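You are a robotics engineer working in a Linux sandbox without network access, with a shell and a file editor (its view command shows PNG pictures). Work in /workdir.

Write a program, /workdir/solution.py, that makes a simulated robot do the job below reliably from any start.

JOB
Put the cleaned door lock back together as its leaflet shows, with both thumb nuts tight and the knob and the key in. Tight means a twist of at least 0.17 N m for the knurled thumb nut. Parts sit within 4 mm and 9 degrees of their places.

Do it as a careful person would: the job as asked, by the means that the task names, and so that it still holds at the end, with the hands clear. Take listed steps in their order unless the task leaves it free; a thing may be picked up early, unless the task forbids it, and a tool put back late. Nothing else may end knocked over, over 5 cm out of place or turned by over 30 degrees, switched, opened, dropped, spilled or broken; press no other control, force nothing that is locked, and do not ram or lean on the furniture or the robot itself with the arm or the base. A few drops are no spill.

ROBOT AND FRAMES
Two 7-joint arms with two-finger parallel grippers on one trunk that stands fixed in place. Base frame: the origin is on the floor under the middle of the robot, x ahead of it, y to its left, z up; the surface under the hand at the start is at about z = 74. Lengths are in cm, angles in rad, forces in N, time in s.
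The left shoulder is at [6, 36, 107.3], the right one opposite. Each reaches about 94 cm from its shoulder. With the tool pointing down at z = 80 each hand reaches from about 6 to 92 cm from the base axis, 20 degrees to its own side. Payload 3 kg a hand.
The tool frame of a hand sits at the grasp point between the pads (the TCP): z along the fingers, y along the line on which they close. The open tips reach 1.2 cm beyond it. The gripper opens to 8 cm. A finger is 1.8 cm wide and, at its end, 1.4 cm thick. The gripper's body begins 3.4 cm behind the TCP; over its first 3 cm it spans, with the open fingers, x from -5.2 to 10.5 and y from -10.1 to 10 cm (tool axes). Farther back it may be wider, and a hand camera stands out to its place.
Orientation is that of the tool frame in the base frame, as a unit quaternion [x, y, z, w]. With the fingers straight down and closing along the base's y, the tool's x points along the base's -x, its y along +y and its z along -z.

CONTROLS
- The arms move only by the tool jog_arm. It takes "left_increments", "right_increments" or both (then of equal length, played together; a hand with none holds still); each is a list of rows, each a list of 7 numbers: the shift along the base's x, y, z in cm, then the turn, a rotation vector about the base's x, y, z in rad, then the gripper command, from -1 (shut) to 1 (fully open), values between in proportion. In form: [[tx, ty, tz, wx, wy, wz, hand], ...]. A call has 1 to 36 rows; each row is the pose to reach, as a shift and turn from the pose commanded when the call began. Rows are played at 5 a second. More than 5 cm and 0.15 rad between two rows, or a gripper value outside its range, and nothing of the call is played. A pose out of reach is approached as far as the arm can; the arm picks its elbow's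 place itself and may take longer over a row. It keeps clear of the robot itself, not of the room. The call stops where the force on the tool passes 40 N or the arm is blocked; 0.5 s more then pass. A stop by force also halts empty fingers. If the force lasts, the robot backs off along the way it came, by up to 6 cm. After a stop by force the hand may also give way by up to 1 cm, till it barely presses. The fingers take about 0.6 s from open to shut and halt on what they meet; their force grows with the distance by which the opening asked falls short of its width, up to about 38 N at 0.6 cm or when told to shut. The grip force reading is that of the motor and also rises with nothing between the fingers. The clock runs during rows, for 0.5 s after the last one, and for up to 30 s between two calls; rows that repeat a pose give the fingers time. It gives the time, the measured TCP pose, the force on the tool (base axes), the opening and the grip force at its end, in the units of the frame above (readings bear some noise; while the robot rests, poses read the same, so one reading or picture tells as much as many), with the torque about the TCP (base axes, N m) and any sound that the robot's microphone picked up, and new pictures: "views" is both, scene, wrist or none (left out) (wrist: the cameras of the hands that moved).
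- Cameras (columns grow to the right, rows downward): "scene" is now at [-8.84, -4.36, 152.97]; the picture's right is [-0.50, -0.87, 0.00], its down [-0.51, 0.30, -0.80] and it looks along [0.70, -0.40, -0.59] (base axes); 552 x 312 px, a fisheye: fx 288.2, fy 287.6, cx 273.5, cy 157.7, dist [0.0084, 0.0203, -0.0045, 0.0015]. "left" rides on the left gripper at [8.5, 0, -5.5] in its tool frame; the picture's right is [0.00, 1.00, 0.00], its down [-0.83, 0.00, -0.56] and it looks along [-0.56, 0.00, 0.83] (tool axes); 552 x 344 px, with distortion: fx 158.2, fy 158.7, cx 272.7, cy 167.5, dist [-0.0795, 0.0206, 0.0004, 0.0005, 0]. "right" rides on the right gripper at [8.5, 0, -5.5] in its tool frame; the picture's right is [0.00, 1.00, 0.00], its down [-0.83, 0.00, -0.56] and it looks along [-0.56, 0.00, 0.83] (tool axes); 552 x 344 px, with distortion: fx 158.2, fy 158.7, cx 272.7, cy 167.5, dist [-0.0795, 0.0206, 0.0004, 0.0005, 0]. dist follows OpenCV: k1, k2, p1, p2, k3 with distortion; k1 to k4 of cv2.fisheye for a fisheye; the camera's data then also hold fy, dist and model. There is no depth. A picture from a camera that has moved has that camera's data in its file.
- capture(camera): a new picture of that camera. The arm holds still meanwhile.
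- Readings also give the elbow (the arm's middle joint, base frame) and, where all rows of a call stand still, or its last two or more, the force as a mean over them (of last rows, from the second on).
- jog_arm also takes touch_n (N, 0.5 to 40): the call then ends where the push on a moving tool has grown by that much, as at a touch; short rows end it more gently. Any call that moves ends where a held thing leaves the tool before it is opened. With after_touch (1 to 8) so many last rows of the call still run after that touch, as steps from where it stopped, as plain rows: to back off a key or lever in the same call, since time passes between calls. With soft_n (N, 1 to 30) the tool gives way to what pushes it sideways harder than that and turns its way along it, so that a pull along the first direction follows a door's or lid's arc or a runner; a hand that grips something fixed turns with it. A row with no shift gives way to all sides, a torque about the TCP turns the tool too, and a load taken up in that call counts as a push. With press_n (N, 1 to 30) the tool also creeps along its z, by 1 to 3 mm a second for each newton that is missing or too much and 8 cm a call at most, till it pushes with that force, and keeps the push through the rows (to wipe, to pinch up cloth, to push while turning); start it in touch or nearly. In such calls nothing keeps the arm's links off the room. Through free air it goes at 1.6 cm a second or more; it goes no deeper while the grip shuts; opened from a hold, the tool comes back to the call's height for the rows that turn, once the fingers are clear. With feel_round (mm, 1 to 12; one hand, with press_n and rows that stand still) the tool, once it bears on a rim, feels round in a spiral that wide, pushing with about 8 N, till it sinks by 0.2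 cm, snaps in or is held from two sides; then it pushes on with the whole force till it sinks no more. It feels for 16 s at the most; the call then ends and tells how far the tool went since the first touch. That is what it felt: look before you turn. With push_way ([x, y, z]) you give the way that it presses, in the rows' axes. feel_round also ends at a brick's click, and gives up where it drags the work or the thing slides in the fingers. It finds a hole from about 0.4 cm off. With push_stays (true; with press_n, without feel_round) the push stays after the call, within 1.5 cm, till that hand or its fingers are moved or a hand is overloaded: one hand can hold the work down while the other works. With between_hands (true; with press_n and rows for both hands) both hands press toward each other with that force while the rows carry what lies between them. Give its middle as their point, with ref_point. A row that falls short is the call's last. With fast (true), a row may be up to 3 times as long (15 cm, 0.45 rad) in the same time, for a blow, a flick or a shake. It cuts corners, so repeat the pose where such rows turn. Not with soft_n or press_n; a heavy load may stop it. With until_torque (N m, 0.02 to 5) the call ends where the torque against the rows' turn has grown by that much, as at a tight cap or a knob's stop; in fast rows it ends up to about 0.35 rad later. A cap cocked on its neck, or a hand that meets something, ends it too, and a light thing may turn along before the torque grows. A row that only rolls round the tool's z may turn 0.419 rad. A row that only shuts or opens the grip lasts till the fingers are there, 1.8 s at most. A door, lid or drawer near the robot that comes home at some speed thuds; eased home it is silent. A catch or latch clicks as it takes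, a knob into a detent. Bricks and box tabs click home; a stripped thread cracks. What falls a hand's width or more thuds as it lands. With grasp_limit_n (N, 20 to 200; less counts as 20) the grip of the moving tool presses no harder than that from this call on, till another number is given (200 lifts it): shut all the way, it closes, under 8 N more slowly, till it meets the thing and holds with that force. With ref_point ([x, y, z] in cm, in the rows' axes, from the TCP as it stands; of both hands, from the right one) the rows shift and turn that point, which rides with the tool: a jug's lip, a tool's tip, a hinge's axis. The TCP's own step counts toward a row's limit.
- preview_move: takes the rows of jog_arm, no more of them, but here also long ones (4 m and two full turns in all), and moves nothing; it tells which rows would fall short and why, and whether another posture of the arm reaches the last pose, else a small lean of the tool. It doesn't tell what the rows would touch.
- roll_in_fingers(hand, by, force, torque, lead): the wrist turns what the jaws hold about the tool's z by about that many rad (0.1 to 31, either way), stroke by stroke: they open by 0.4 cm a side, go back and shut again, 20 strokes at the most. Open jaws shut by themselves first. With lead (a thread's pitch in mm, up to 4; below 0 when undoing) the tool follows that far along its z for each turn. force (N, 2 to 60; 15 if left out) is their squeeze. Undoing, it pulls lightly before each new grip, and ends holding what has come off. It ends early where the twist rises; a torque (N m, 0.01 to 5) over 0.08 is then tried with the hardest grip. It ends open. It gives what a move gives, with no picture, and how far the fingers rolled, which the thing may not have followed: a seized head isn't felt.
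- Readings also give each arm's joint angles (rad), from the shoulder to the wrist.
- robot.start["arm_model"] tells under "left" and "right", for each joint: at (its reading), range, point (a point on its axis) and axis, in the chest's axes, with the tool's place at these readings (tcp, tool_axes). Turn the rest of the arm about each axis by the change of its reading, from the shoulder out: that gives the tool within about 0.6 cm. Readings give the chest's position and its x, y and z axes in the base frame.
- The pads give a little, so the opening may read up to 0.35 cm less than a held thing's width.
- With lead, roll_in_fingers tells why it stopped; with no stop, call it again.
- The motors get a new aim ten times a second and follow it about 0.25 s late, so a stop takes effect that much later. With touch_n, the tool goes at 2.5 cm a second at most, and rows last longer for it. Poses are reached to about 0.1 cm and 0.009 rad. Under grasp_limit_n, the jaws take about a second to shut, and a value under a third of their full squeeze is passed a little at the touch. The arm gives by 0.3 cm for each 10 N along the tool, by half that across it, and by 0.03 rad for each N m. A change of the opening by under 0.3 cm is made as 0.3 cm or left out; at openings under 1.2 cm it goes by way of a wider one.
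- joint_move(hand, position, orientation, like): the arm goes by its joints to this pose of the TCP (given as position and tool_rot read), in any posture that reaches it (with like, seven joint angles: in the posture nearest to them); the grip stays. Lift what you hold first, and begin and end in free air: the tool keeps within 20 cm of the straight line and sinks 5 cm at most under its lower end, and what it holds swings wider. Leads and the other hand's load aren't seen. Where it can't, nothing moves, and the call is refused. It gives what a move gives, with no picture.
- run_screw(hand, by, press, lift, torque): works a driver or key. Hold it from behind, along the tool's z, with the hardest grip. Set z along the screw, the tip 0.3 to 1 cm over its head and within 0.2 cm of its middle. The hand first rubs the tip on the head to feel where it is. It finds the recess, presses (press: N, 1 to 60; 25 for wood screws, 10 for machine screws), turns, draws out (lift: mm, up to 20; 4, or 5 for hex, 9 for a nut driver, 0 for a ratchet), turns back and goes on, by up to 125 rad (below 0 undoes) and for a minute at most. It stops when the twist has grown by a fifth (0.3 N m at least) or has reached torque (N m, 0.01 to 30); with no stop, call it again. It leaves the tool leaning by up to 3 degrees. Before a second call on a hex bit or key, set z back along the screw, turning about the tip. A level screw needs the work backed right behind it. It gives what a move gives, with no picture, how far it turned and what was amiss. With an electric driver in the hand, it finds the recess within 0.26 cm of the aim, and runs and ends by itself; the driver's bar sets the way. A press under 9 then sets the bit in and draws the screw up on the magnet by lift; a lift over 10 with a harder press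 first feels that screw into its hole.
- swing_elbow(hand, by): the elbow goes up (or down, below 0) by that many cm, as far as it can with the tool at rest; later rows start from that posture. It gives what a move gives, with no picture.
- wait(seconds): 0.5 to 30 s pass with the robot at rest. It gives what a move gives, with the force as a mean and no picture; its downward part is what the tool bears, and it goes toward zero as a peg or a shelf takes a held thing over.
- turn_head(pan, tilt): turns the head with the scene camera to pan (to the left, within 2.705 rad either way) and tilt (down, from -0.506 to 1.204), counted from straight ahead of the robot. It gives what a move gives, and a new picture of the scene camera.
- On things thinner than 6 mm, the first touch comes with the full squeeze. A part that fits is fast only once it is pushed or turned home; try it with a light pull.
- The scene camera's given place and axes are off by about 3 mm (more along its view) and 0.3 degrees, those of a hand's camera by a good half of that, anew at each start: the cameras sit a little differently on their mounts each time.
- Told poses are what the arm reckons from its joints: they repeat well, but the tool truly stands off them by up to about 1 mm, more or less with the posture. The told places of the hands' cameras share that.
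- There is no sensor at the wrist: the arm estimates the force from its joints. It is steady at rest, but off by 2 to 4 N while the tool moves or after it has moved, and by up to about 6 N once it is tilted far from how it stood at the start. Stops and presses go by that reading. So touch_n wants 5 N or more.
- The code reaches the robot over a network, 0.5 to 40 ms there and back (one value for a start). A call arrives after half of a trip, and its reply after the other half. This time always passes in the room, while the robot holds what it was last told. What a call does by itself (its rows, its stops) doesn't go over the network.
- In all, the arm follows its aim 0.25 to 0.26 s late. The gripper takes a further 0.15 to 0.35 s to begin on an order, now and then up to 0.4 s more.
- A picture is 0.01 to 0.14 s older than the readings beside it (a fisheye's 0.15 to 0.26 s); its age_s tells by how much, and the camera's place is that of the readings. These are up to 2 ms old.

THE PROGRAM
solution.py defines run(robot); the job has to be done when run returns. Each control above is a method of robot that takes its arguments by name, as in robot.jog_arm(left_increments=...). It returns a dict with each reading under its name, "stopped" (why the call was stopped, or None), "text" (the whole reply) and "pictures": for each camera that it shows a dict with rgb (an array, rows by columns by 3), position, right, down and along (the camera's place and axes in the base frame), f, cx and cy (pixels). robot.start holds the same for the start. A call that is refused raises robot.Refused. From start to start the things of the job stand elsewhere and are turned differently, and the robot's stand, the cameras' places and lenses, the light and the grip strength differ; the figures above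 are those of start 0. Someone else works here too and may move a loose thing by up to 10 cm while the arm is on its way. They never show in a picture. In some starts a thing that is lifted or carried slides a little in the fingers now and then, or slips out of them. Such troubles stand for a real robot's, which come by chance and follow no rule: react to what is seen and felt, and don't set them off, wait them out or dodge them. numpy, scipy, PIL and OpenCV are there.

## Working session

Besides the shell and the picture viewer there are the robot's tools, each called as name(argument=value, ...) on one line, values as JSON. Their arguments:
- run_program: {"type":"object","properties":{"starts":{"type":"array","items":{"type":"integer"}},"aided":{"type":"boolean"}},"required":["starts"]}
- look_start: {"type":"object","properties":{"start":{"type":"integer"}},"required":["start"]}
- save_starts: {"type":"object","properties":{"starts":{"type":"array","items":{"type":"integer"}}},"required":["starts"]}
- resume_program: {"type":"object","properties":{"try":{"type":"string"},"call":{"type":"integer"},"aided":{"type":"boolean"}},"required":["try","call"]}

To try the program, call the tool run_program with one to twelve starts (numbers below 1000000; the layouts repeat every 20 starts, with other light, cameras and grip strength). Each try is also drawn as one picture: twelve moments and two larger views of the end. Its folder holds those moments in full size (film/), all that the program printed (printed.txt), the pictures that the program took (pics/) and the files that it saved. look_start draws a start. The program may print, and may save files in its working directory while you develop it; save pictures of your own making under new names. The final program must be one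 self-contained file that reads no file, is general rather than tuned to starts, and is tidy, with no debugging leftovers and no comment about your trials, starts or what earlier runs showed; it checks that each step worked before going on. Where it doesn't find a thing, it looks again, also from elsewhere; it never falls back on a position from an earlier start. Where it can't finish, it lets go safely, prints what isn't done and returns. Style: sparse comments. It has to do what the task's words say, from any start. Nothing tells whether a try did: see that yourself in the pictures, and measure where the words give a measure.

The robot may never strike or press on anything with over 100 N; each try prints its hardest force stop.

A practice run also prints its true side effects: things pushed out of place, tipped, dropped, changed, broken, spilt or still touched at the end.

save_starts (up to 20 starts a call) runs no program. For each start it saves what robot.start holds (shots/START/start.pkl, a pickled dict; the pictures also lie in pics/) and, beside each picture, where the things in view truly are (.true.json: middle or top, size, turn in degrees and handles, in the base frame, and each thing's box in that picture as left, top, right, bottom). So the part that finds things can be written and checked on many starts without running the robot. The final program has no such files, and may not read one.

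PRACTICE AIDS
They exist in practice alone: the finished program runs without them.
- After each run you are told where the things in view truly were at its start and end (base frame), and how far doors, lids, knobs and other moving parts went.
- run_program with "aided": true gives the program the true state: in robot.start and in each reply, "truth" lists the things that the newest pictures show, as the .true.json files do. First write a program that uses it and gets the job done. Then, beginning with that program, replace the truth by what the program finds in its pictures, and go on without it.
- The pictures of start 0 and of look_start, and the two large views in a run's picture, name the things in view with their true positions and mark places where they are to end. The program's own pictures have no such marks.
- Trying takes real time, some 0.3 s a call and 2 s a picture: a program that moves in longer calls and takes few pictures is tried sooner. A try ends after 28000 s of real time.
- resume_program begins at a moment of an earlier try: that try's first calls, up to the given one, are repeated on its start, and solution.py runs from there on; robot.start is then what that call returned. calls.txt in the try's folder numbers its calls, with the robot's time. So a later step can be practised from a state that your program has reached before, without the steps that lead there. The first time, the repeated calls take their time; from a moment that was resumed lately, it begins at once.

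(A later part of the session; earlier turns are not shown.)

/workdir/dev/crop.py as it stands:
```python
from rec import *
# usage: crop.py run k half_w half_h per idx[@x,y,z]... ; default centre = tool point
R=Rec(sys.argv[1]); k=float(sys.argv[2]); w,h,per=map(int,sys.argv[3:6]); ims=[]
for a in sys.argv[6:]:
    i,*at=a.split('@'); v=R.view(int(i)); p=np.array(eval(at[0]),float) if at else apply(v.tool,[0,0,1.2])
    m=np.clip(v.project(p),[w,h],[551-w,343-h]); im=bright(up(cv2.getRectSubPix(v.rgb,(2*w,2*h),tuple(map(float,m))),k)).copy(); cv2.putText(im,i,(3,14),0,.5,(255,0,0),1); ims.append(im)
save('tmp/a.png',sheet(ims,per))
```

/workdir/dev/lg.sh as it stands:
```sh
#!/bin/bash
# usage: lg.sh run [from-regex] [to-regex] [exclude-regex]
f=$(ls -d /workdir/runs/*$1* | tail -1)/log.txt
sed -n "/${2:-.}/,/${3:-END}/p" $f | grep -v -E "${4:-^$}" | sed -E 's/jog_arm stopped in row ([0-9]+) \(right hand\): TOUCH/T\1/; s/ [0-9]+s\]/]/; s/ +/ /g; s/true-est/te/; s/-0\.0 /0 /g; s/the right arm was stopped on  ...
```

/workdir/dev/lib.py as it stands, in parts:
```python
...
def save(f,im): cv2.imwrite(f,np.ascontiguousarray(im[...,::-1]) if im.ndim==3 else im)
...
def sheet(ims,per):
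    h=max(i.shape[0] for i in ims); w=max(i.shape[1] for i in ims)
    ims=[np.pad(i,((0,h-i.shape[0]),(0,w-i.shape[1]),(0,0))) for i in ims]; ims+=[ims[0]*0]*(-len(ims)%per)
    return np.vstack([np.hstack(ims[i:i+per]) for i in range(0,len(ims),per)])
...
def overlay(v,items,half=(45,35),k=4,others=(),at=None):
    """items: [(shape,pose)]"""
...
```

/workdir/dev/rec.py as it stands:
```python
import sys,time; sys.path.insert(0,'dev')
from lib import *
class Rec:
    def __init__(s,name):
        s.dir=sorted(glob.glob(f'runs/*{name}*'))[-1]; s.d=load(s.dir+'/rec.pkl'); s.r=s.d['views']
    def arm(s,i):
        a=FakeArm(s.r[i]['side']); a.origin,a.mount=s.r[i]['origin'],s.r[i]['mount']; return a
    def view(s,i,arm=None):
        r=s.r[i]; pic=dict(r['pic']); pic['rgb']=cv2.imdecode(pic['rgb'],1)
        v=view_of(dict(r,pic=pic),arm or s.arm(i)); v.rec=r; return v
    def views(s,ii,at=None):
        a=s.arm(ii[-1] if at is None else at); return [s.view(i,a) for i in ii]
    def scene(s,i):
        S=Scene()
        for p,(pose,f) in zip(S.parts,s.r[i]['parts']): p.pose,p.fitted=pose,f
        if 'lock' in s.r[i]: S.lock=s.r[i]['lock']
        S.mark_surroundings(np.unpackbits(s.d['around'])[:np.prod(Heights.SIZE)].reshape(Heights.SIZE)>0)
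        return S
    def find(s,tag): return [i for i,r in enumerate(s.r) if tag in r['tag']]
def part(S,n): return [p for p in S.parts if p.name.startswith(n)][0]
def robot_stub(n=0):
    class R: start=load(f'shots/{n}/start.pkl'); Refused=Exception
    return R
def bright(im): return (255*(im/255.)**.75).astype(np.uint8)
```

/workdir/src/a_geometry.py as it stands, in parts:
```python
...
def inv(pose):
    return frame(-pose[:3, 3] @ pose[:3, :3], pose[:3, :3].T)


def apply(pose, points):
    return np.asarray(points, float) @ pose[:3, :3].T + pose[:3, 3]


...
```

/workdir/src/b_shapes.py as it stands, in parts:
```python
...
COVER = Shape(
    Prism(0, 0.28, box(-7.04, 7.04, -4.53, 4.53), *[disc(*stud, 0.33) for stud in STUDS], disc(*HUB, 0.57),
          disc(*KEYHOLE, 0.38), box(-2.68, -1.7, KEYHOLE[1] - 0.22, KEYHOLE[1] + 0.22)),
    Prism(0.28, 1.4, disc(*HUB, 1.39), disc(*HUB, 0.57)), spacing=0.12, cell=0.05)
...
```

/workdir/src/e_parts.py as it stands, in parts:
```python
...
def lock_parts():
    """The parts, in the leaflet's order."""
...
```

```bash
cd /workdir; python dev/crop.py 015_start45 5 34 30 4 114 115 116 117 118 101@5.5,2.4,0.5 102@5.5,2.4,0.5 103@5.5,2.4,0.5 127 128 94@6,-14.2,0.8 95@6,-14.2,0.8
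```

```text
(no output)
```

View /workdir/tmp/a.png

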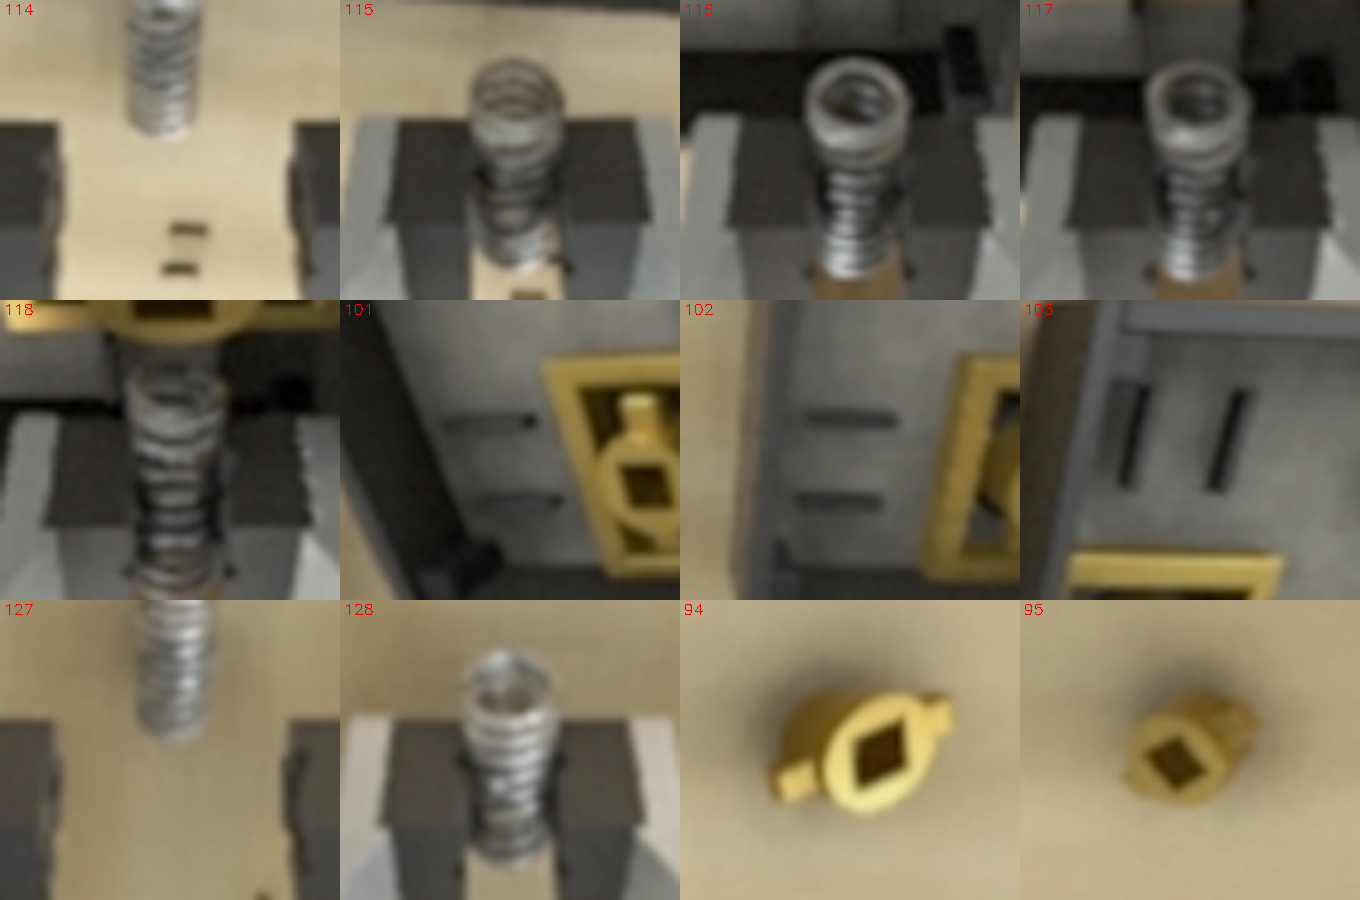

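```bash
cd /workdir; cat dev/rec.py; cat > dev/slides.py <<'E'
from rec import *
NAMES={'brass latch bolt':'latch','brass follower':'follower','coil spring':'spring','blued dead bolt':'dead bolt','brass lever':'brass lever','copper lever':'copper lever','black lock cover':'cover','brass door knob':'knob','old door key':'key','knurled thumb nut':'nut'}
P={p.name:p for p in lock_parts()}
np.set_printoptions(precision=2,suppress=True)
for run in sys.argv[1:]:
    R=Rec(run); first=None; out=[]
    for i,r in enumerate(R.r):
        if not r['held'] or 'check_hold' not in r['tag']: first=None if not r['held'] else first; continue
        p=P[r['held']]; est=apply(r['gripped'],p.shape.centre)
        c=[t for t in r['truth'] or [] if NAMES.get(t['name'],'?') in p.name and 'size' in t]
        if not c: continue
        t=min(c,key=lambda t:np.linalg.norm(apply(inv(r['pose']),t['centre'])-est)); tr=apply(inv(r['pose']),t['centre'])
        if first is None or 'lift' in r['tag']: first=(tr,est,t.get('tilt',0)); last=np.zeros(3)
        d=tr-first[0]
        if np.linalg.norm(d-last)>.13 or ('lift' in r['tag'] and np.linalg.norm(tr-est)>.22): print(run[-2:],i,p.name,'lift' if 'lift' in r['tag'] else 'moved',d,'true-gripped',tr-est,'tilt',first[2],t.get('tilt',0),'w',r['w']); last=d
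E
python dev/slides.py 015_start45 015_start48 015_start51 015_start41 015_start53 015_start57 | cut -c1-140
```

```text
import sys,time; sys.path.insert(0,'dev')
from lib import *
class Rec:
    def __init__(s,name):
        s.dir=sorted(glob.glob(f'runs/*{name}*'))[-1]; s.d=load(s.dir+'/rec.pkl'); s.r=s.d['views']
    def arm(s,i):
        a=FakeArm(s.r[i]['side']); a.origin,a.mount=s.r[i]['origin'],s.r[i]['mount']; return a
    def view(s,i,arm=None):
        r=s.r[i]; pic=dict(r['pic']); pic['rgb']=cv2.imdecode(pic['rgb'],1)
        v=view_of(dict(r,pic=pic),arm or s.arm(i)); v.rec=r; return v
    def views(s,ii,at=None):
        a=s.arm(ii[-1] if at is None else at); return [s.view(i,a) for i in ii]
    def scene(s,i):
        S=Scene()
        for p,(pose,f) in zip(S.parts,s.r[i]['parts']): p.pose,p.fitted=pose,f
        if 'lock' in s.r[i]: S.lock=s.r[i]['lock']
        S.mark_surroundings(np.unpackbits(s.d['around'])[:np.prod(Heights.SIZE)].reshape(Heights.SIZE)>0)
        return S
    def find(s,tag): return [i for i,r in enumerate(s.r) if tag in r['tag']]
def part(S,n): return [p for p in S.parts if p.name.startswith(n)][0]
def robot_stub(n=0):
    class R: start=load(f'shots/{n}/start.pkl'); Refused=Exception
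    return R
def bright(im): return (255*(im/255.)**.75).astype(np.uint8)
45 48 brass lever moved [-0.07 -0.   -0.13] true-gripped [ 0.01  0.02 -0.16] tilt 0 7 w 2.49
45 61 copper lever moved [ 0.08  0.1  -0.01] true-gripped [ 0.1   0.03 -0.02] tilt 1 1 w 2.49
45 74 latch moved [-0.05 -0.02 -0.15] true-gripped [-0.07 -0.05  0.14] tilt 0 7 w 0.78
45 93 follower lift [0. 0. 0.] true-gripped [-0.23 -0.01 -0.12] tilt 86 86 w 1.58
45 118 spring moved [ 0.04  0.05 -0.14] true-gripped [-0.23  0.02 -0.21] tilt 1 26 w 1.08
45 138 spring lift [0. 0. 0.] true-gripped [ 0.68 -0.02  0.06] tilt 0 0 w 1.06
45 162 spring moved [-0.11 -0.03  0.08] true-gripped [-0.43 -0.01  0.06] tilt 0 12 w 1.06
45 163 spring moved [-0.05 -0.02 -0.15] true-gripped [-0.38 -0.   -0.17] tilt 0 27 w 1.08
45 173 spring lift [0. 0. 0.] true-gripped [0.27 0.   0.06] tilt 0 0 w 1.06
45 185 spring moved [-0.11  0.   -0.24] true-gripped [-0.45  0.    0.02] tilt 0 24 w 1.08
45 187 spring moved [-0.02 -0.06 -0.16] true-gripped [-0.37 -0.05  0.11] tilt 0 25 w 1.08
45 209 spring moved [ 0.02  0.03 -0.2 ] true-gripped [-0.32 -0.    0.07] tilt 0 24 w 1.08
48 100 spring lift [0. 0. 0.] true-gripped [-0.2   0.04 -0.08] tilt 46 46 w 1.08
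51 63 follower lift [0. 0. 0.] true-gripped [ 0.24 -0.02 -0.04] tilt 1 1 w 1.59
51 146 knob lift [0. 0. 0.] true-gripped [ 0.24 -0.22 -0.16] tilt 0 0 w 4.25
51 149 knob moved [ 0.09  0.1  -0.06] true-gripped [ 0.33 -0.11 -0.22] tilt 0 8 w 4.25
51 155 knob moved [0.01 0.03 0.02] true-gripped [ 0.25 -0.18 -0.14] tilt 0 9 w 4.24
51 186 knob moved [0.09 0.09 0.05] true-gripped [ 0.12  0.19 -0.01] tilt 71 6 w 4.21
51 197 knob moved [-0.05  0.07  0.1 ] true-gripped [-0.01  0.17  0.03] tilt 71 8 w 4.21
51 206 knob moved [-0.16  0.13  0.15] true-gripped [-0.4   0.22  0.12] tilt 71 16 w 4.2
51 209 knob moved [-0.29  0.1   0.2 ] true-gripped [-0.53  0.19  0.16] tilt 71 20 w 4.2
41 66 latch moved [-0.03  0.03 -0.13] true-gripped [-0.05  0.04 -0.3 ] tilt 0 4 w 0.77
41 84 spring lift [0. 0. 0.] true-gripped [ 0.23 -0.   -0.03] tilt 1 1 w 1.05
41 135 second nut lift [0. 0. 0.] true-gripped [-0.25 -0.02  0.  ] tilt 0 0 w 2.31
53 31 brass lever moved [0.02 0.01 0.14] true-gripped [-0.04  0.02  0.08] tilt 0 3 w 2.5
53 57 copper lever moved [ 0.1  -0.12  0.1 ] true-gripped [ 0.13 -0.06  0.23] tilt 5 9 w 2.5
53 69 latch moved [ 0.07 -0.12  0.  ] true-gripped [ 0.2  -0.04  0.01] tilt 0 0 w 0.77
53 71 latch moved [ 0.04 -0.06 -0.12] true-gripped [ 0.17  0.02 -0.12] tilt 0 9 w 0.77
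53 111 spring moved [ 0.05 -0.04 -0.33] true-gripped [-0.13  0.01 -0.3 ] tilt 0 41 w 1.12
53 127 cover moved [-0.04  0.    0.58] true-gripped [-0.2  -0.08  0.61] tilt 0 2 w 2.69
53 128 cover moved [0.01 0.05 0.88] true-gripped [-0.2  -0.02  0.42] tilt 0 4 w 2.69
53 129 cover moved [-0.02 -0.    0.71] true-gripped [-0.18 -0.07 -0.2 ] tilt 0 2 w 2.69
53 141 cover moved [ 0.17 -0.04  0.  ] true-gripped [ 0.02 -0.08  0.04] tilt 0 3 w 2.69
53 148 cover moved [-0.01 -0.01  0.45] true-gripped [-0.1   0.01  0.43] tilt 0 1 w 2.69
53 150 cover moved [0.06 0.06 0.36] true-gripped [-0.03  0.08  0.02] tilt 0 2 w 2.69
57 25 dead bolt lift [0. 0. 0.] true-gripped [-0.12 -0.02  0.89] tilt 0 0 w 2.54
57 74 latch moved [-0.   -0.04  0.21] true-gripped [-0.05  0.02  0.21] tilt 0 2 w 0.76
57 118 first nut moved [-0.1   0.08 -0.08] true-gripped [-0.09  0.01 -0.04] tilt 1 1 w 2.24
57 136 second nut moved [-0.05 -0.06  0.22] true-gripped [-0.16  0.02  0.19] tilt 0 0 w 2.24
57 204 knob moved [-0.16 -0.01  0.01] true-gripped [-0.14 -0.02  0.16] tilt 1 3 w 4.21
```

```bash
cd /workdir; cat src/c_vision.py
```

```text
def ramp(value, low, high):
    return np.clip((value - low) / (high - low), 0, 1)


class View:
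    """A picture from a hand's camera, with the state of that hand."""

    def __init__(self, picture, arm):
        self.arm, self.told_tool, self.hand = arm, arm.told, hand_boxes(arm.width)
        self.rgb, self.lens = picture["rgb"], picture["dist"]
        self.focal, self.middle = np.array([picture["f"], picture["fy"]]), np.array([picture["cx"], picture["cy"]])
        axes = Rotation.from_matrix(np.c_[picture["right"], picture["down"], picture["along"]]).as_matrix()
        self.told = frame(picture["position"], axes)

    @property
    def pose(self):
        return inv(self.arm.origin) @ self.told @ self.arm.mount

    @property
    def tool(self):
        return inv(self.arm.origin) @ self.told_tool

    @property
    def eye(self):
        return self.pose[:3, 3]

    def project(self, points):
        local = apply(inv(self.pose), points)
        x, y = (np.clip(local[..., i] / np.maximum(local[..., 2], 1e-3), -3, 3) for i in (0, 1))
        k1, k2, p1, p2, k3 = self.lens
        square = x * x + y * y
        scale = 1 + square * (k1 + square * (k2 + square * k3))
        return self.middle + self.focal * np.stack([x * scale + 2 * p1 * x * y + p2 * (square + 2 * x * x),
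                                                    y * scale + 2 * p2 * x * y + p1 * (square + 2 * y * y)], -1)

    def frames(self, pixels):
        return np.all((pixels > 3) & (pixels < [self.rgb.shape[1] - 4, 0.8 * self.rgb.shape[0]]), -1)

    def behind_fingers(self, points):
        start = apply(inv(self.tool), points)[:, None]
        rays = apply(inv(self.tool), self.eye) - start + 1e-9
        a, b = (self.hand[:6, 0] - 0.05 - start) / rays, (self.hand[:6, 1] + 0.05 - start) / rays
        return np.any(np.maximum(np.minimum(a, b).max(2), 0) < np.maximum(a, b).min(2), 1)

    def sees(self, points, things):
        seen = self.frames(self.project(points)) & ~self.behind_fingers(points)
        for shape, pose in things:
            seen[seen] = ~shape.hides(apply(inv(pose), points[seen]), apply(inv(pose), self.eye))
        return seen

    @cached_property
    def features(self):
        red, green, blue = np.sqrt(cv2.GaussianBlur(self.rgb.astype(np.float32), (0, 0), 0.5) / 255 + 0.02).T
        return np.ascontiguousarray(np.array([(red + green + blue) / 3, 1.5 * (red - green), 1.5 * (green - blue)]).T)

    @cached_property
    def unblocked(self):
        mask = np.ones(self.rgb.shape[:2], np.float32)
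        for low, high in self.hand[:6]:
            corners = self.project(apply(self.tool, list(itertools.product(*zip(low - 0.15, high + 0.15)))))
            cv2.fillConvexPoly(mask, cv2.convexHull(np.int32(corners)), 0)
        mask[int(0.8 * len(mask)):] = mask[:2] = mask[:, :2] = mask[:, -2:] = 0
        return mask

    @cached_property
    def colours(self):
        """How much each pixel looks like each material, judged against the wood."""
        red, green, blue = np.log(cv2.GaussianBlur(self.rgb.astype(np.float32), (0, 0), 0.7) + 8).transpose(2, 0, 1)
        tones, wood = np.dstack([red - green, green - blue, green]), np.array([0.15, 0.3, 4.9])
        for width in (0.14, 0.08):
            alike = np.all(np.abs(tones - wood) < [0.7 * width, width, 1.2], 2) & (self.unblocked > 0)
            wood = np.median(tones[alike], 0) if alike.sum() > 500 else wood
        warm, yellow, light = (tones - np.float32(wood)).transpose(2, 0, 1)
        grey, blued = ramp(0.54 * warm - 0.84 * yellow, 0.05, 0.12), ramp(-yellow, 0.36, 0.46)
        brass = np.minimum(ramp(yellow, 0.12, 0.28), ramp(yellow - 2 * warm, -0.05, 0.15))
        copper, grey = ramp(warm - 0.4 * yellow, 0.14, 0.24), grey * (1 - blued)
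        return dict(brass=brass, copper=copper, blue=blued,
                    steel=grey * ramp(light, -1.0, -0.6), black=grey * ramp(-light, 0.2, 0.6),
                    table=ramp(yellow / 3 - warm, 0.09, 0.13) * ramp(warm, -0.38, -0.32) * ramp(-yellow, 0, 0.05),
                    wood=ramp(yellow, -0.13, -0.08) * ramp(warm, -0.1, -0.06) * (1 - brass) * (1 - copper))

    def showing(self, material, shape=None):
        """For each pixel, the material it shows and how much it counts. Things far wider than a given shape hardly do."""
        shown, counted = self.colours[material] * self.unblocked, self.unblocked
        if shape is not None:
            reach = (np.median(shape.high - shape.low) / 2 + 0.7) * self.focal[0] / max(self.eye[2] - shape.high[2], 5)
            covered = (self.colours["wood"] + self.colours["table"]) * self.unblocked < 0.5
            inner = cv2.distanceTransform(np.uint8(covered), cv2.DIST_L2, 3) > reach
            small = cv2.distanceTransform(np.uint8(~inner), cv2.DIST_L2, 3) > 1.25 * reach + 2
            shown, counted = shown * small, counted * np.float32(np.where(small | ~covered, 1, 0.3))
        return np.dstack([shown, counted])

    def outline(self, shape, pose, others):
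        """The points of a shape's edges that this view should show, and the normals to them in the picture."""
        points, tangents = shape.edges(apply(inv(pose), self.eye))
        placed = apply(pose, points)
        along = self.project(apply(pose, points + 0.01 * tangents)) - self.project(placed)
        seen = self.sees(placed, others) & (np.linalg.norm(along, axis=1) > 0.02)
        return points[seen], unit(along[seen])[:, ::-1] * [-1, 1]

    def nearest_edges(self, pixels, normals, reach):
        """How far along each normal the picture has an edge, and how strong it is, from 0 to 1."""
        steps = np.arange(-reach - 1, reach + 1.01, 0.5)
        spots = pixels[:, None] + steps[:, None] * normals[:, None]
        profile = sum(sample(self.features, spots + side * normals[:, None, ::-1] * [-1, 1], cv2.INTER_CUBIC)
                      for side in (-1, 0, 1)) / 3
        slope = np.linalg.norm(profile[:, 2:] - profile[:, :-2], axis=2)
        before, at, after, steps = slope[:, :-2], slope[:, 1:-1], slope[:, 2:], steps[2:-2]
        merit = ((at >= before) & (at >= after)) * np.minimum(at, 0.08) ** 0.7 * np.exp(-1.4 * (steps / reach) ** 2)
        best = np.arange(len(pixels)), merit.argmax(1)
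        offset = steps[best[1]] + 0.25 * (before - after)[best] / np.minimum((before - 2 * at + after)[best], -1e-6)
        found = merit[best] > 0
        return offset * found, np.clip((at[best] - 0.008) / 0.04, 0, 1) * found


def sample(image, pixels, interpolation=cv2.INTER_LINEAR):
    flat = pixels.reshape(-1, 2).astype(np.float32)
    rows = np.resize(flat, (len(flat) // 1000 + 1, 1000, 2))
    values = cv2.remap(image, rows, None, interpolation, borderMode=cv2.BORDER_REPLICATE)
    return values.reshape(-1, *image.shape[2:])[:len(flat)].reshape(pixels.shape[:-1] + image.shape[2:])


FREE = np.array([3, 3, 3, 1, 1, 1.0])
UPRIGHT = np.array([3, 3, 3, 1e-5, 1e-5, 1])
LEVEL = np.array([3, 3, 1e-5, 1e-5, 1e-5, 1])
MOUNT_PLAY = np.array([0.2, 0.2, 0.2, 0.004, 0.004, 0.004])


def fit(shape, pose, views, play=FREE, axes=np.eye(3), others=(), reaches=(4, 3, 2, 1.5, 1.5), calibrate=None):
    """Moves a shape till its edges lie on those in the views; returns its pose and the share of edges that do.

    play is the doubt in the pose, as shifts along and turns about axes. calibrate is an arm whose camera is fitted too.
    """
    basis = np.kron(np.eye(2), axes)
    doubt = np.r_[play, MOUNT_PLAY] if calibrate else play
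    gone, support = np.zeros(len(doubt)), 0.0
    for reach in reaches:
        matches = []
        for view in views:
            points, normals = view.outline(shape, pose, others)
            if len(points):
                pixels = view.project(apply(pose, points))
                offsets, strength = view.nearest_edges(pixels, normals, reach)
                matches.append((view, points, normals, pixels + offsets[:, None] * normals, strength))
        if not matches:
            return pose, 0.0
        for _ in range(3):
            centre, rows, errors = apply(pose, shape.centre), [], []
            for view, points, normals, targets, _ in matches:
                placed = apply(pose, points)
                pixels = view.project(placed)
                slope = np.sum((view.project(placed + 0.01 * np.eye(3)[:, None]) - pixels) * normals, 2).T / 0.01
                row = np.c_[slope, np.cross(placed - centre, slope)] @ basis
                if calibrate:
                    own = np.c_[slope, np.cross(placed - view.eye, slope)] @ np.kron(np.eye(2), view.pose[:3, :3])
                    row = np.c_[row, -own]
                rows.append(row * doubt)
                errors.append(np.sum((targets - pixels) * normals, 1))
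            rows, errors = np.vstack(rows), np.concatenate(errors)
            strength = np.concatenate([match[4] for match in matches])
            weighted = rows.T * strength ** 2 / (1 + (4 * errors / reach) ** 2)
            step = np.linalg.solve(weighted @ rows + np.eye(len(doubt)), weighted @ errors - gone)
            gone += step
            pose = twisted(pose, basis @ (step * doubt)[:6], centre)
            if calibrate:
                calibrate.mount = calibrate.mount @ twisted(np.eye(4), (step * doubt)[6:], np.zeros(3))
        support = float(np.mean(strength * np.exp(-(errors / 0.7) ** 2)))
    return pose, support


def calibrate(arm, views, lock, others):
    """Finds how a hand's camera sits on its mount, and where the arm takes the lock to be, from views of the case."""
    results = []
    for shift in np.vstack([np.zeros(3), 0.35 * np.eye(3), -0.35 * np.eye(3)]):
        arm.mount = frame(shift)
        results.append((*fit(CASE, lock, views, LEVEL, others=others, reaches=(6, 4, 3, 2), calibrate=arm), arm.mount))
    seen, _, arm.mount = max(results, key=SCORE)
    seen, support = fit(CASE, seen, views, LEVEL, others=others, reaches=(2, 1.5, 1.5), calibrate=arm)
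    stripes = np.array([(0.88, y, z) for y in (-5.47, -4.97, 4.97, 5.47) for z in np.linspace(-0.4, 0.8, 8)])
    for _ in range(3):
        errors = []
        for view in views:
            offsets, strength = view.nearest_edges(view.project(apply(view.tool, stripes)), np.tile(X[:2], (32, 1)), 2.5)
            errors.append(np.where(strength > 0.3, offsets, np.nan).reshape(4, -1))
        aside = np.nanmean(np.nanmedian(np.hstack(errors), 1)) * np.linalg.norm(CAMERA) / views[0].focal[0]
        arm.mount = arm.mount @ frame(-X * aside)
    seen, _ = fit(CASE, seen, views, LEVEL, others=others, reaches=(1.5, 1.5))
    arm.origin = arm.origin @ seen @ inv(lock)
    return support


def find_case(view, span=45, cell=0.25):
    """The pose of the case in a view from above, and how sure that is: a dark rim with light around it."""
    line = np.arange(-span, span, cell)
    grid = np.stack(np.meshgrid(line, line, [RIM / 2], indexing="ij"), -1)[:, :, 0]
    dark = sample(view.showing("black")[..., 0], view.project(grid))
    near = np.stack(np.meshgrid(*[np.arange(-11, 11.1, cell)] * 2, indexing="ij"), -1)
    guesses = []
    for yaw in np.arange(0, np.pi, rad(6)):
        out = (np.abs(near @ turn(Z * yaw)[:2, :2]) - CASE.high[:2]).max(2)
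        rim, around = (out < 0) & (out > -0.8), (out > 0.8) & (out < 2)
        response = cv2.filter2D(dark, -1, rim / rim.sum() - around / around.sum())
        for at in np.argwhere((response > 0.3) & (response == ndimage.maximum_filter(response, 25))):
            guesses.append((response[tuple(at)], grid[tuple(at)] * [1, 1, 0], yaw))
    guesses = sorted(guesses, key=lambda guess: -guess[0])[:8]
    return max((fit(CASE, frame(spot, turn(Z * (yaw + flip))), [view], LEVEL, reaches=(5, 4, 3, 2, 1.5))
                for _, spot, yaw in guesses for flip in (0, np.pi)), key=SCORE, default=(HOME, 0))
```

```bash
cd /workdir; W=150 bash dev/lg.sh 015_start53 "inspect.*spring" "insert cover short" "others|swing_to|survey|recover" | cut -c1-150 | awk -F'[][]' '$2<512 || ($2>548 && $2<586) || $2>623' | sed -E 's/the commanded pose.*//; s/F \[.*//'
```

```text
[319] inspect v85 spring 0.75 [-27.37 3.62 -0.9 ] yaw 97.8 tilt 0.0 te [-0.01 -0.08 -0.01] yaw 97 tilt 0 
[319] next_move left spring cost 6.6 open 3.5 lean 15 -> [-21. -5. 0.01] yaw -150.0 tilt 0.0 
[338] calibrate left origin [47.92 -6.38 74.91] yaw -90.0 tilt 0.0 mount [.04 -.13 .01](0 0 0) 
[345] ! jog_arm stopped in row 7 (left hand): TOUCH
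[345] grip TROUBLE the fingers didn't get down to the spring
[349] ! joint_move the left forearm leant on something, up to 32 N stops so far: 1 stopped (left hand): the arm was blocked
[351] ! joint_move the left forearm leant on something, up to 26 N stops so far: 2 stopped (left hand): the arm was blocked
[364] inspect v95 spring 0.74 [-27.39 3.55 -0.9 ] yaw 96.2 tilt 0.0 te [ 0. -0.01 -0.01] yaw 97 tilt 0 
[364] next_move left spring cost 9.6 open 3.5 lean 17 -> [-21. -5. 0.01] yaw -90.0 tilt 0.0 
[374] ! jog_arm stops so far: 2 stopped in row 8 (left hand): TOUCH
[374] grip TROUBLE the fingers didn't get down to the spring
[378] ! joint_move the left forearm leant on something, up to 44 N stops so far: 3 stopped (left hand): the arm was blocked
[380] ! joint_move the left forearm leant on something, up to 62 N stops so far: 4 stopped (left hand): the arm was blocked
[393] inspect v99 spring 0.68 [-27.42 3.64 -0.9 ] yaw 96.9 tilt 0.0 te [ 0.03 0. -0.01] yaw 96 tilt 0 
[393] next_move left spring cost 5.8 open 4.0 lean 25 -> [-21. -5. 0.01] yaw 60.0 tilt 0.0 
[402] grip spring v102 0.63 w 2.94/3.0 F 0.1 hold [-.06 0 -.05] 
[404] check_hold v103 0.33/0.36 [0 0 0](0 0 0) 
[408] step down 0.02 
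[423] inspect v104 spring 0.68 [-20.87 -5.29 -0. ] yaw 64.8 tilt 0.0 te [ 0.03 -0.04 -0.01] yaw 64 tilt 0 
[423] next_move right spring cost 0.0 open 3.0 lean 0 -> lock 
[429] grip spring v107 0.38 w 1.06/1.16 F 30.8 hold [-.03 0 -.06] 
[431] check_hold v108 0.40/0.52 [0 0 0](0 0 0) 
[435] check_hold v109 0.43/0.56 [.15 -.01 .04](0 10 0) SLID 
[435] check_case 1:0.46 [.03 -.06 0](0 0 0) 
[437] check_hold v110 0.63/0.66 [.01 -.01 0](0 0 0) 
[437] check_case 1:0.39 [.03 .01 0](0 0 0) 
[442] step touch 0.63 
[444] check_hold v111 0.46/0.54 [.01 0 0](0 0 0) 
[444] check_case 1:0.36 [.02 -.01 0](0 0 0) 
[449] step touch 0.63 
[451] check_hold v112 0.40/0.55 [-.15 0 .06](0 -12 0) SLID 
[451] check_case 2:0.35 [.22 -.04 0](0 0 -1) 
[456] step touch 0.99 
[458] check_hold v113 0.53/0.61 [.01 0 0](0 0 0) 
[458] check_case 1:0.47 [-.04 .02 0](0 0 0) 
[463] step touch 0.42 
[463] insert spring short 0.30 camera yaw 179 
[474] verify v114 spr ok 0.49/0.50[.04 .07 0](0 0 -2) te [ 0.09 -0.01 -0.01] yaw 1 tilt 0 lock 0.43 [.32 .07 0](0 0 1) case te [.11 -.09] 1
[480] inspect v117 cover 1.09 [-18.04 6.45 1. ] yaw 0.1 tilt 0.0 te [ 0.04 -0.07 -0.01] yaw 0 tilt 0 
[480] next_move right cover cost 0.0 open 4.6 lean 0 -> lock 
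[486] grip cover v120 0.63 w 2.69/2.78 F 31.8 hold [-.01 0 -.01] 
[488] check_hold v121 0.49/0.46 [-.07 -.02 0](0 0 -1) 
[491] check_hold v122 0.43/0.40 [-.05 -.01 0](1 0 -1) 
[491] check_case 1:0.46 [-.01 -.08 0](0 0 0) 
[493] check_hold v123 0.45/0.44 [-.07 -.01 0](1 0 -1) 
[493] check_case 1:0.41 [-.01 -.01 0](0 0 0) 
[498] step touch 0.77 
[500] check_hold v124 0.28/0.46 [-.04 -.01 0](0 0 -1) 
[500] check_case 1:0.43 [-.02 -.02 0](0 0 0) 
[505] step touch 0.46 
[507] check_hold v125 0.35/0.44 [.04 0 0](0 1 0) 
[507] check_case 1:0.40 [-.01 -.02 0](0 0 0) 
[555] inspect v130 cover 1.00 [-15.19 -5.03 -0. ] yaw -89.3 tilt 0.0 te [ 0.05 -0.07 -0.01] yaw -89 tilt 0 
[555] next_move right cover cost 0.0 open 4.6 lean 0 -> lock 
[562] grip cover v133 0.70 w 2.69/2.78 F 30.2 hold [-.04 0 -.03] 
[564] check_hold v134 0.47/0.46 [-.03 -.01 0](0 0 -1) 
[567] check_hold v135 0.44/0.42 [.07 -.01 0](0 0 -1) 
[567] check_case 1:0.47 [-.01 -.02 0](0 0 0) 
[569] check_hold v136 0.47/0.45 [.05 -.01 0](0 0 -1) 
[569] check_case 1:0.42 [-.01 .01 0](0 0 0) 
[571] step touch 1.05 
[573] check_hold v137 0.47/0.43 [.06 -.01 0](1 0 -1) 
[573] check_case 1:0.42 [0 0 0](0 0 0) 
[578] step touch 1.01 
[580] check_hold v138 0.43/0.40 [.05 -.01 0](1 1 -1) 
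[580] check_case 1:0.40 [0 .01 0](0 0 0) 
[585] step touch 1.03 
[630] inspect v143 cover 1.03 [-15.25 -5.06 -0. ] yaw -89.2 tilt 0.0 te [ 0. -0.05 -0.01] yaw -89 tilt 0 
[630] next_move right cover cost 0.0 open 4.6 lean 0 -> lock 
[638] grip cover v146 0.76 w 2.69/2.78 F 30.6 hold [.03 0 0] 
[640] check_hold v147 0.57/0.59 [.01 .04 0](0 0 -1) 
[643] check_hold v148 0.31/0.47 [0 0 .31](0 0 -1) SLID 
[643] check_case 1:0.49 [.05 .10 0](0 0 0) 
[645] check_hold v149 0.48/0.56 [.01 .01 0](0 0 -1) 
[645] check_case 1:0.59 [.02 -.02 0](0 0 0) 
[647] step touch 0.99 
[649] check_hold v150 0.45/0.55 [-.01 0 0](0 0 -1) 
[649] check_case 1:0.56 [0 .03 0](0 0 0) 
[654] step touch 0.35 
[654] insert cover short 0.18 camera yaw 317 
```

```bash
cd /workdir; sed -n 1,60p dev/lib.py; cat > dev/cov.py <<'E'
from rec import *
np.set_printoptions(precision=2,suppress=True)
yaw=lambda P:np.degrees(np.arctan2(P[1,0],P[0,0]))
for run in sys.argv[1:]:
    R=Rec(run); n=0
    for i,r in enumerate(R.r[:-1]):
        if r['held']!='cover' or 'check_hold' not in r['tag']: continue
        n+=1
        if n>5 and run[-2:]=='53' and not 134<i<138 and i<147: continue
        nx=R.r[i+1]; T={t['name']:t for t in r['truth'] if 'size' in t}; c=T.get('black lock cover'); k=T.get('black lock case')
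        tool=inv(r['origin'])@r['pose']; oy=yaw(r['origin'])
        est=tool@nx['in_hand'] if nx['in_hand'] is not None else None
        print(run[-2:],i,'z %.1f'%tool[2,3],'cover yaw grip %.1f seen %.1f true %.1f'%(yaw(tool@r['gripped']),yaw(est),c['yaw']-oy if c else np.nan),'te',(apply(inv(r['origin']),c['centre'])-apply(est,COVER.centre))[:2] if c else '', '| case est %.1f true %.1f'%(yaw(nx['lock']),k['yaw']-oy if k else np.nan),(apply(inv(r['origin']),k['centre'])-nx['lock'][:3,3])[:2] if k else '')
E
python dev/cov.py 015_start48 015_start51 015_start41 015_start53 015_start57
```

```text
import glob,os
_d=os.path.dirname(os.path.abspath(__file__))
for _f in sorted(glob.glob(_d+'/../src/*.py')): exec(compile(open(_f).read(),_f,'exec'))
import pickle
def load(f): return pickle.load(open(f,'rb'))
def save(f,im): cv2.imwrite(f,np.ascontiguousarray(im[...,::-1]) if im.ndim==3 else im)
def up(im,k): return cv2.resize(im,None,fx=k,fy=k,interpolation=cv2.INTER_CUBIC)
def sheet(ims,per):
    h=max(i.shape[0] for i in ims); w=max(i.shape[1] for i in ims)
    ims=[np.pad(i,((0,h-i.shape[0]),(0,w-i.shape[1]),(0,0))) for i in ims]; ims+=[ims[0]*0]*(-len(ims)%per)
    return np.vstack([np.hstack(ims[i:i+per]) for i in range(0,len(ims),per)])
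np.set_printoptions(precision=3,suppress=True,linewidth=160)
class FakeArm:
    def __init__(s,side='right'): s.mount=np.eye(4); s.side=side; s.origin=np.eye(4)
def view_of(rec,arm):
    arm.told=rec['pose'] if 'pose' in rec else frame(rec['p'],rec['R']); arm.width=rec['w']
    v=View(rec['pic'],arm); v.truth=rec.get('truth'); return v
def overlay(v,items,half=(45,35),k=4,others=(),at=None):
    """items: [(shape,pose)]"""
    m=np.round(v.project(apply(items[0][1],items[0][0].centre) if at is None else at)); m=np.clip(m,0,[551,343])
    im=up(cv2.getRectSubPix(v.rgb,(2*half[0],2*half[1]),(m[0]+.5,m[1]+.5)),k); im=(255*(im/255.)**.75).astype(np.uint8)
    for (shape,pose),c in zip(items,[(255,0,0),(0,255,255),(255,0,255),(0,255,0)]*5):
        pts,_=v.outline(shape,pose,[o for o in list(others)+list(items) if o[1] is not pose])
        for p in v.project(apply(pose,pts))[::2]:
            cv2.circle(im,tuple(np.int32(((p-m-.5+np.array(half))*k-.5+k/2-k/2)*16)),9,c,-1,cv2.LINE_AA,4)
    return im
def show(pose):
    z=pose[:3,2]; return f"{pose[:3,3]} yaw {np.degrees(np.arctan2(pose[1,0],pose[0,0])):.1f} tilt {np.degrees(angle(z,Z)):.1f}"
def bright(im): return (255*(im/255.)**.75).astype(np.uint8)
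48 118 z 4.1 cover yaw grip -0.1 seen 0.2 true 2.1 te [ 0.15 -0.03] | case est -0.0 true 0.1 [-0.04  0.02]
48 119 z 6.8 cover yaw grip -0.1 seen 0.8 true 2.1 te [ 0.02 -0.04] | case est -0.0 true 0.1 [-0.06  0.02]
48 120 z 4.9 cover yaw grip -0.6 seen 0.1 true 1.1 te [ 0.02 -0.03] | case est -0.0 true 0.1 [-0.04  0.02]
48 121 z 4.8 cover yaw grip -0.9 seen 0.1 true 1.1 te [ 0.06 -0.05] | case est 0.0 true 0.1 [-0.07  0.02]
51 88 z 4.2 cover yaw grip -0.1 seen -0.1 true 0.0 te [-0.01 -0.04] | case est 0.5 true 1.0 [-0.07  0.08]
51 89 z 6.9 cover yaw grip 0.4 seen 0.5 true 1.0 te [-0.01 -0.05] | case est 0.7 true 1.0 [-0.08  0.04]
51 90 z 4.9 cover yaw grip 0.4 seen 0.8 true 1.0 te [-0.08  0.02] | case est 1.0 true 1.0 [-0.08  0.02]
41 94 z 4.2 cover yaw grip -0.2 seen 0.3 true 0.4 te [-0.02  0.12] | case est 0.2 true 0.4 [0.04 0.1 ]
41 95 z 6.8 cover yaw grip -0.4 seen -0.3 true 0.4 te [-0.02  0.03] | case est 0.2 true 0.4 [0.06 0.14]
41 96 z 4.9 cover yaw grip -0.1 seen 0.5 true 1.4 te [0.03 0.06] | case est 0.2 true 0.4 [0.07 0.15]
53 121 z 4.2 cover yaw grip -0.0 seen 1.0 true 2.3 te [ 0.02 -0.11] | case est 0.8 true 1.3 [ 0.11 -0.09]
53 122 z 6.8 cover yaw grip -0.0 seen 0.8 true 2.3 te [ 0.06 -0.15] | case est 0.8 true 1.3 [ 0.11 -0.01]
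53 123 z 4.9 cover yaw grip -0.0 seen 0.7 true 2.3 te [ 0.03 -0.11] | case est 0.8 true 1.3 [0.13 0.  ]
53 124 z 4.9 cover yaw grip 0.4 seen 1.0 true 2.3 te [ 0.11 -0.12] | case est 0.9 true 1.3 [0.05 0.02]
53 125 z 5.0 cover yaw grip 0.4 seen 0.9 true 2.3 te [ 0.11 -0.18] | case est 1.1 true 2.3 [0.06 0.04]
53 135 z 6.8 cover yaw grip 0.2 seen 0.8 true 2.3 te [ 0.07 -0.1 ] | case est 1.4 true 1.3 [0.13 0.01]
53 136 z 4.8 cover yaw grip 0.7 seen 1.2 true 2.3 te [ 0.05 -0.1 ] | case est 1.4 true 1.3 [0.14 0.  ]
53 137 z 4.9 cover yaw grip 0.7 seen 1.6 true 3.3 te [ 0.06 -0.08] | case est 1.4 true 1.3 [0.14 0.  ]
53 147 z 3.1 cover yaw grip -89.2 seen -87.7 true -87.7 te [0.08 0.06] | case est 1.5 true 2.3 [ 0.06 -0.01]
53 148 z 6.8 cover yaw grip -0.2 seen 0.7 true 2.3 te [-0.09  0.06] | case est 1.5 true 2.3 [ 0.01 -0.11]
53 149 z 5.1 cover yaw grip 1.6 seen 2.1 true 3.3 te [-0.12 -0.  ] | case est 1.5 true 2.3 [-0.01 -0.09]
53 150 z 5.2 cover yaw grip 1.0 seen 2.0 true 2.3 te [-0.07 -0.04] | case est 1.6 true 2.3 [-0.01 -0.12]
57 107 z 4.1 cover yaw grip 0.0 seen 0.4 true -0.1 te [ 0.12 -0.07] | case est 1.3 true 1.9 [ 0.04 -0.11]
57 108 z 6.8 cover yaw grip 1.0 seen 1.2 true 0.9 te [ 0.11 -0.02] | case est 1.3 true 1.9 [ 0.04 -0.05]
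57 109 z 4.9 cover yaw grip 1.1 seen 1.1 true 0.9 te [ 0.1 -0.1] | case est 1.4 true 1.9 [ 0.04 -0.02]
```

```bash
cd /workdir; W=140 bash dev/lg.sh 015_start51 "inspect.*knob" "END" "others|swing_to|survey|recover|check_case" | awk -F'[][]' '$2>520' | sed -E 's/the commanded pose.*//; s/F \[.*//' | awk '/check_hold/{h=$0; sub(/.*check_hold /,"",h); next} /step touch/{printf "%s(%s) ",$4,(n++%5==0?h:""); next} {print}' | cut -c1-420 | head -50
```

```text
[540] inspect v129 knob 0.97 [ 5.6 -20.21 -0.82] yaw -174.7 tilt 0.0 te [-0.11 -0.01 -0.07] yaw 5 tilt 0 
[540] next_move right knob cost 0.0 open 6.2 lean 0 -> lock 
[546] grip knob v132 0.53 w 4.26/4.4 F 44.7 hold [.03 0 .02] 
[561] step down 0.16 
[561] insert knob short 0.04 camera yaw 181 
[575] verify v136 kno BAD 0.29/0.56[-.02 -.03 .05](-2 0 -17) te [-0.06 0.03 -0.08] yaw -180 tilt 0 lock 0.49 [.69 .34 0](0 0 1) case te [-.1
[584] inspect v139 knob 0.51 [2.91 2.81 0.91] yaw -18.9 tilt 0.0 te [-0.12 -0.04 -0.1 ] yaw -180 tilt 0 
[594] inspect v139 knob 0.50 [2.88 2.79 0.9 ] yaw 32.5 tilt 0.0 te [-0.09 -0.02 -0.08] yaw -180 tilt 0 
[594] inspect v139 knob ASTRAY 0.79 [2.5 2. 0.79] yaw -153.6 tilt 10.0 te [0.02 0.27 0.07] yaw -180 tilt 0 (9s)
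[594] next_move right knob cost 0.3 open 6.2 lean 10 -> lock 
[601] grip knob v145 0.44 w 4.25/4.4 F 44.8 hold [0 0 .04] 
2.64(v148 0.34/0.31 [-.01 -.01 0](3 1 -1) ) 2.61() 2.61() 2.64() 2.62() 2.64(v153 0.24/0.33 [-.03 -.01 0](1 0 0) ) 2.62() 2.61() 2.59() 2.62() 2.62(v158 0.26/0.29 [-.03 -.01 0](1 1 0) ) 2.61() 2.62() 2.62() 2.61() 2.65(v163 0.24/0.33 [-.02 -.01 0](2 0 -1) ) 2.61() 2.63() 2.60() 2.62() 2.57(v168 0.24/0.28 [-.04 -.01 0](0 0 0) ) [730] insert TROUBLE the knob doesn't go in
2.66() 2.67() 2.63() 2.66() 2.65(v174 0.24/0.35 [-.03 0 0](1 0 0) ) 2.67() 2.63() [777] insert TROUBLE the knob doesn't go in
[781] step down 0.03 
[790] inspect v177 knob 0.66 [-12.93 -1.97 0.26] yaw 54.8 tilt 69.1 te [-0.02 -0.22 0.14] yaw 118 tilt 71 
[790] next_move right knob cost 3.7 open 6.2 lean 33 -> lock 
[797] grip knob v180 0.30 w 4.21/4.4 F 45.0 hold [0 0 .04] 
2.79() 2.79() 2.78(v185 0.26/0.31 [0 0 0](1 0 -1) ) 2.77() 2.79() 2.81() 2.77() 2.80(v190 0.25/0.26 [.03 -.01 0](0 -1 -1) ) 2.77() 2.79() 2.80() 2.77() 2.79(v195 0.24/0.28 [0 .01 0](0 1 0) ) 2.77() 2.76() 2.59() 2.63() 2.65(v200 0.30/0.32 [-.09 0 0](0 1 1) ) 2.63() 2.62() 2.61() [939] insert TROUBLE the knob doesn't go in
2.62() 2.60(v206 0.31/0.28 [-.02 0 0](-1 0 1) ) 2.59() 2.56() 2.55() 2.48() 2.43(v211 0.25/0.30 [.01 0 0](-1 0 3) ) [990] insert TROUBLE the knob doesn't go in
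[994] step down -0.03 
[1014] inspect v212 knob 0.90 [-11.94 -1.45 0.48] yaw -137.6 tilt 72.4 te [-0. -0.01 0.09] yaw 25 tilt 71 
[1014] next_move right knob cost 4.6 open 6.2 lean 13 -> lock 
[1020] grip knob v215 0.68 w 4.20/4.4 F 44.6 hold [-.04 0 .02] 
2.98() 2.98() 2.98() 2.95() 2.94(v222 0.79/0.73 [0 0 0](-1 0 -2) ) 2.97() 2.98() 3.01() 2.99() 2.96(v227 0.80/0.69 [0 0 0](-1 0 -2) ) 2.97() 2.97() 2.98() 2.98() 2.96(v232 0.78/0.74 [0 0 0](0 0 -1) ) 2.95() 2.94() 2.95() 2.99() 2.99(v237 0.78/0.76 [.01 0 0](0 0 -1) ) 2.96() [1161] insert TROUBLE the knob doesn't go in
2.95() 2.93() 2.99() 2.98(v243 0.72/0.76 [-.04 0 0](-1 0 -2) ) 2.97() 2.91() 2.97() [1213] insert TROUBLE the knob doesn't go in
[1218] step down 0.14 
[1228] inspect v247 knob 0.86 [-16.09 -3.32 0.44] yaw 66.0 tilt 71.7 te [-0.13 -0.18 0.09] yaw -128 tilt 71 
[1228] next_move right knob cost 3.8 open 6.2 lean 36 -> lock 
[1235] grip knob v250 0.46 w 4.24/4.4 F 44.9 hold [.03 0 -.02] 
0.31() [1250] insert knob short 0.19 camera yaw 93 
[1264] verify v254 kno ok 0.40/0.54[-.06 .10 .12](1 2 -4) te [-0.07 -0.09 -0.16] yaw 86 tilt 0 lock 0.51 [.66 .43 0](0 0 1) case te [-.07 -.
[1266] END real 3920 cpu 173 {'jog_arm': 2596, 'joint_move': 5, 'capture': 153, 'roll_in_fingers': 925}
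```

```bash
cd /workdir; cat > dev/held.py <<'E'
from rec import *
# usage: held.py run k hw hh per idx... : held part as last seen (red) and case (cyan)
R=Rec(sys.argv[1]); k=float(sys.argv[2]); w,h,per=map(int,sys.argv[3:6]); ims=[]; P={p.name:p for p in lock_parts()}
for i in map(int,sys.argv[6:]):
    v=R.view(i); r=R.r[i]; nx=R.r[i+1]; p=P[r['held']]; ih=nx['in_hand'] if nx['held']==r['held'] and 'lift' not in nx['tag'] else r['in_hand']
    im=overlay(v,[(p.shape,v.tool@ih)],(w,h),k).copy(); cv2.putText(im,str(i),(3,14),0,.5,(255,0,0),1); ims.append(im)
save('tmp/a.png',sheet(ims,per))
E
python dev/held.py 015_start51 3 56 56 4 133 135 146 148 181 185 216 222
```

```text
(no output)
```

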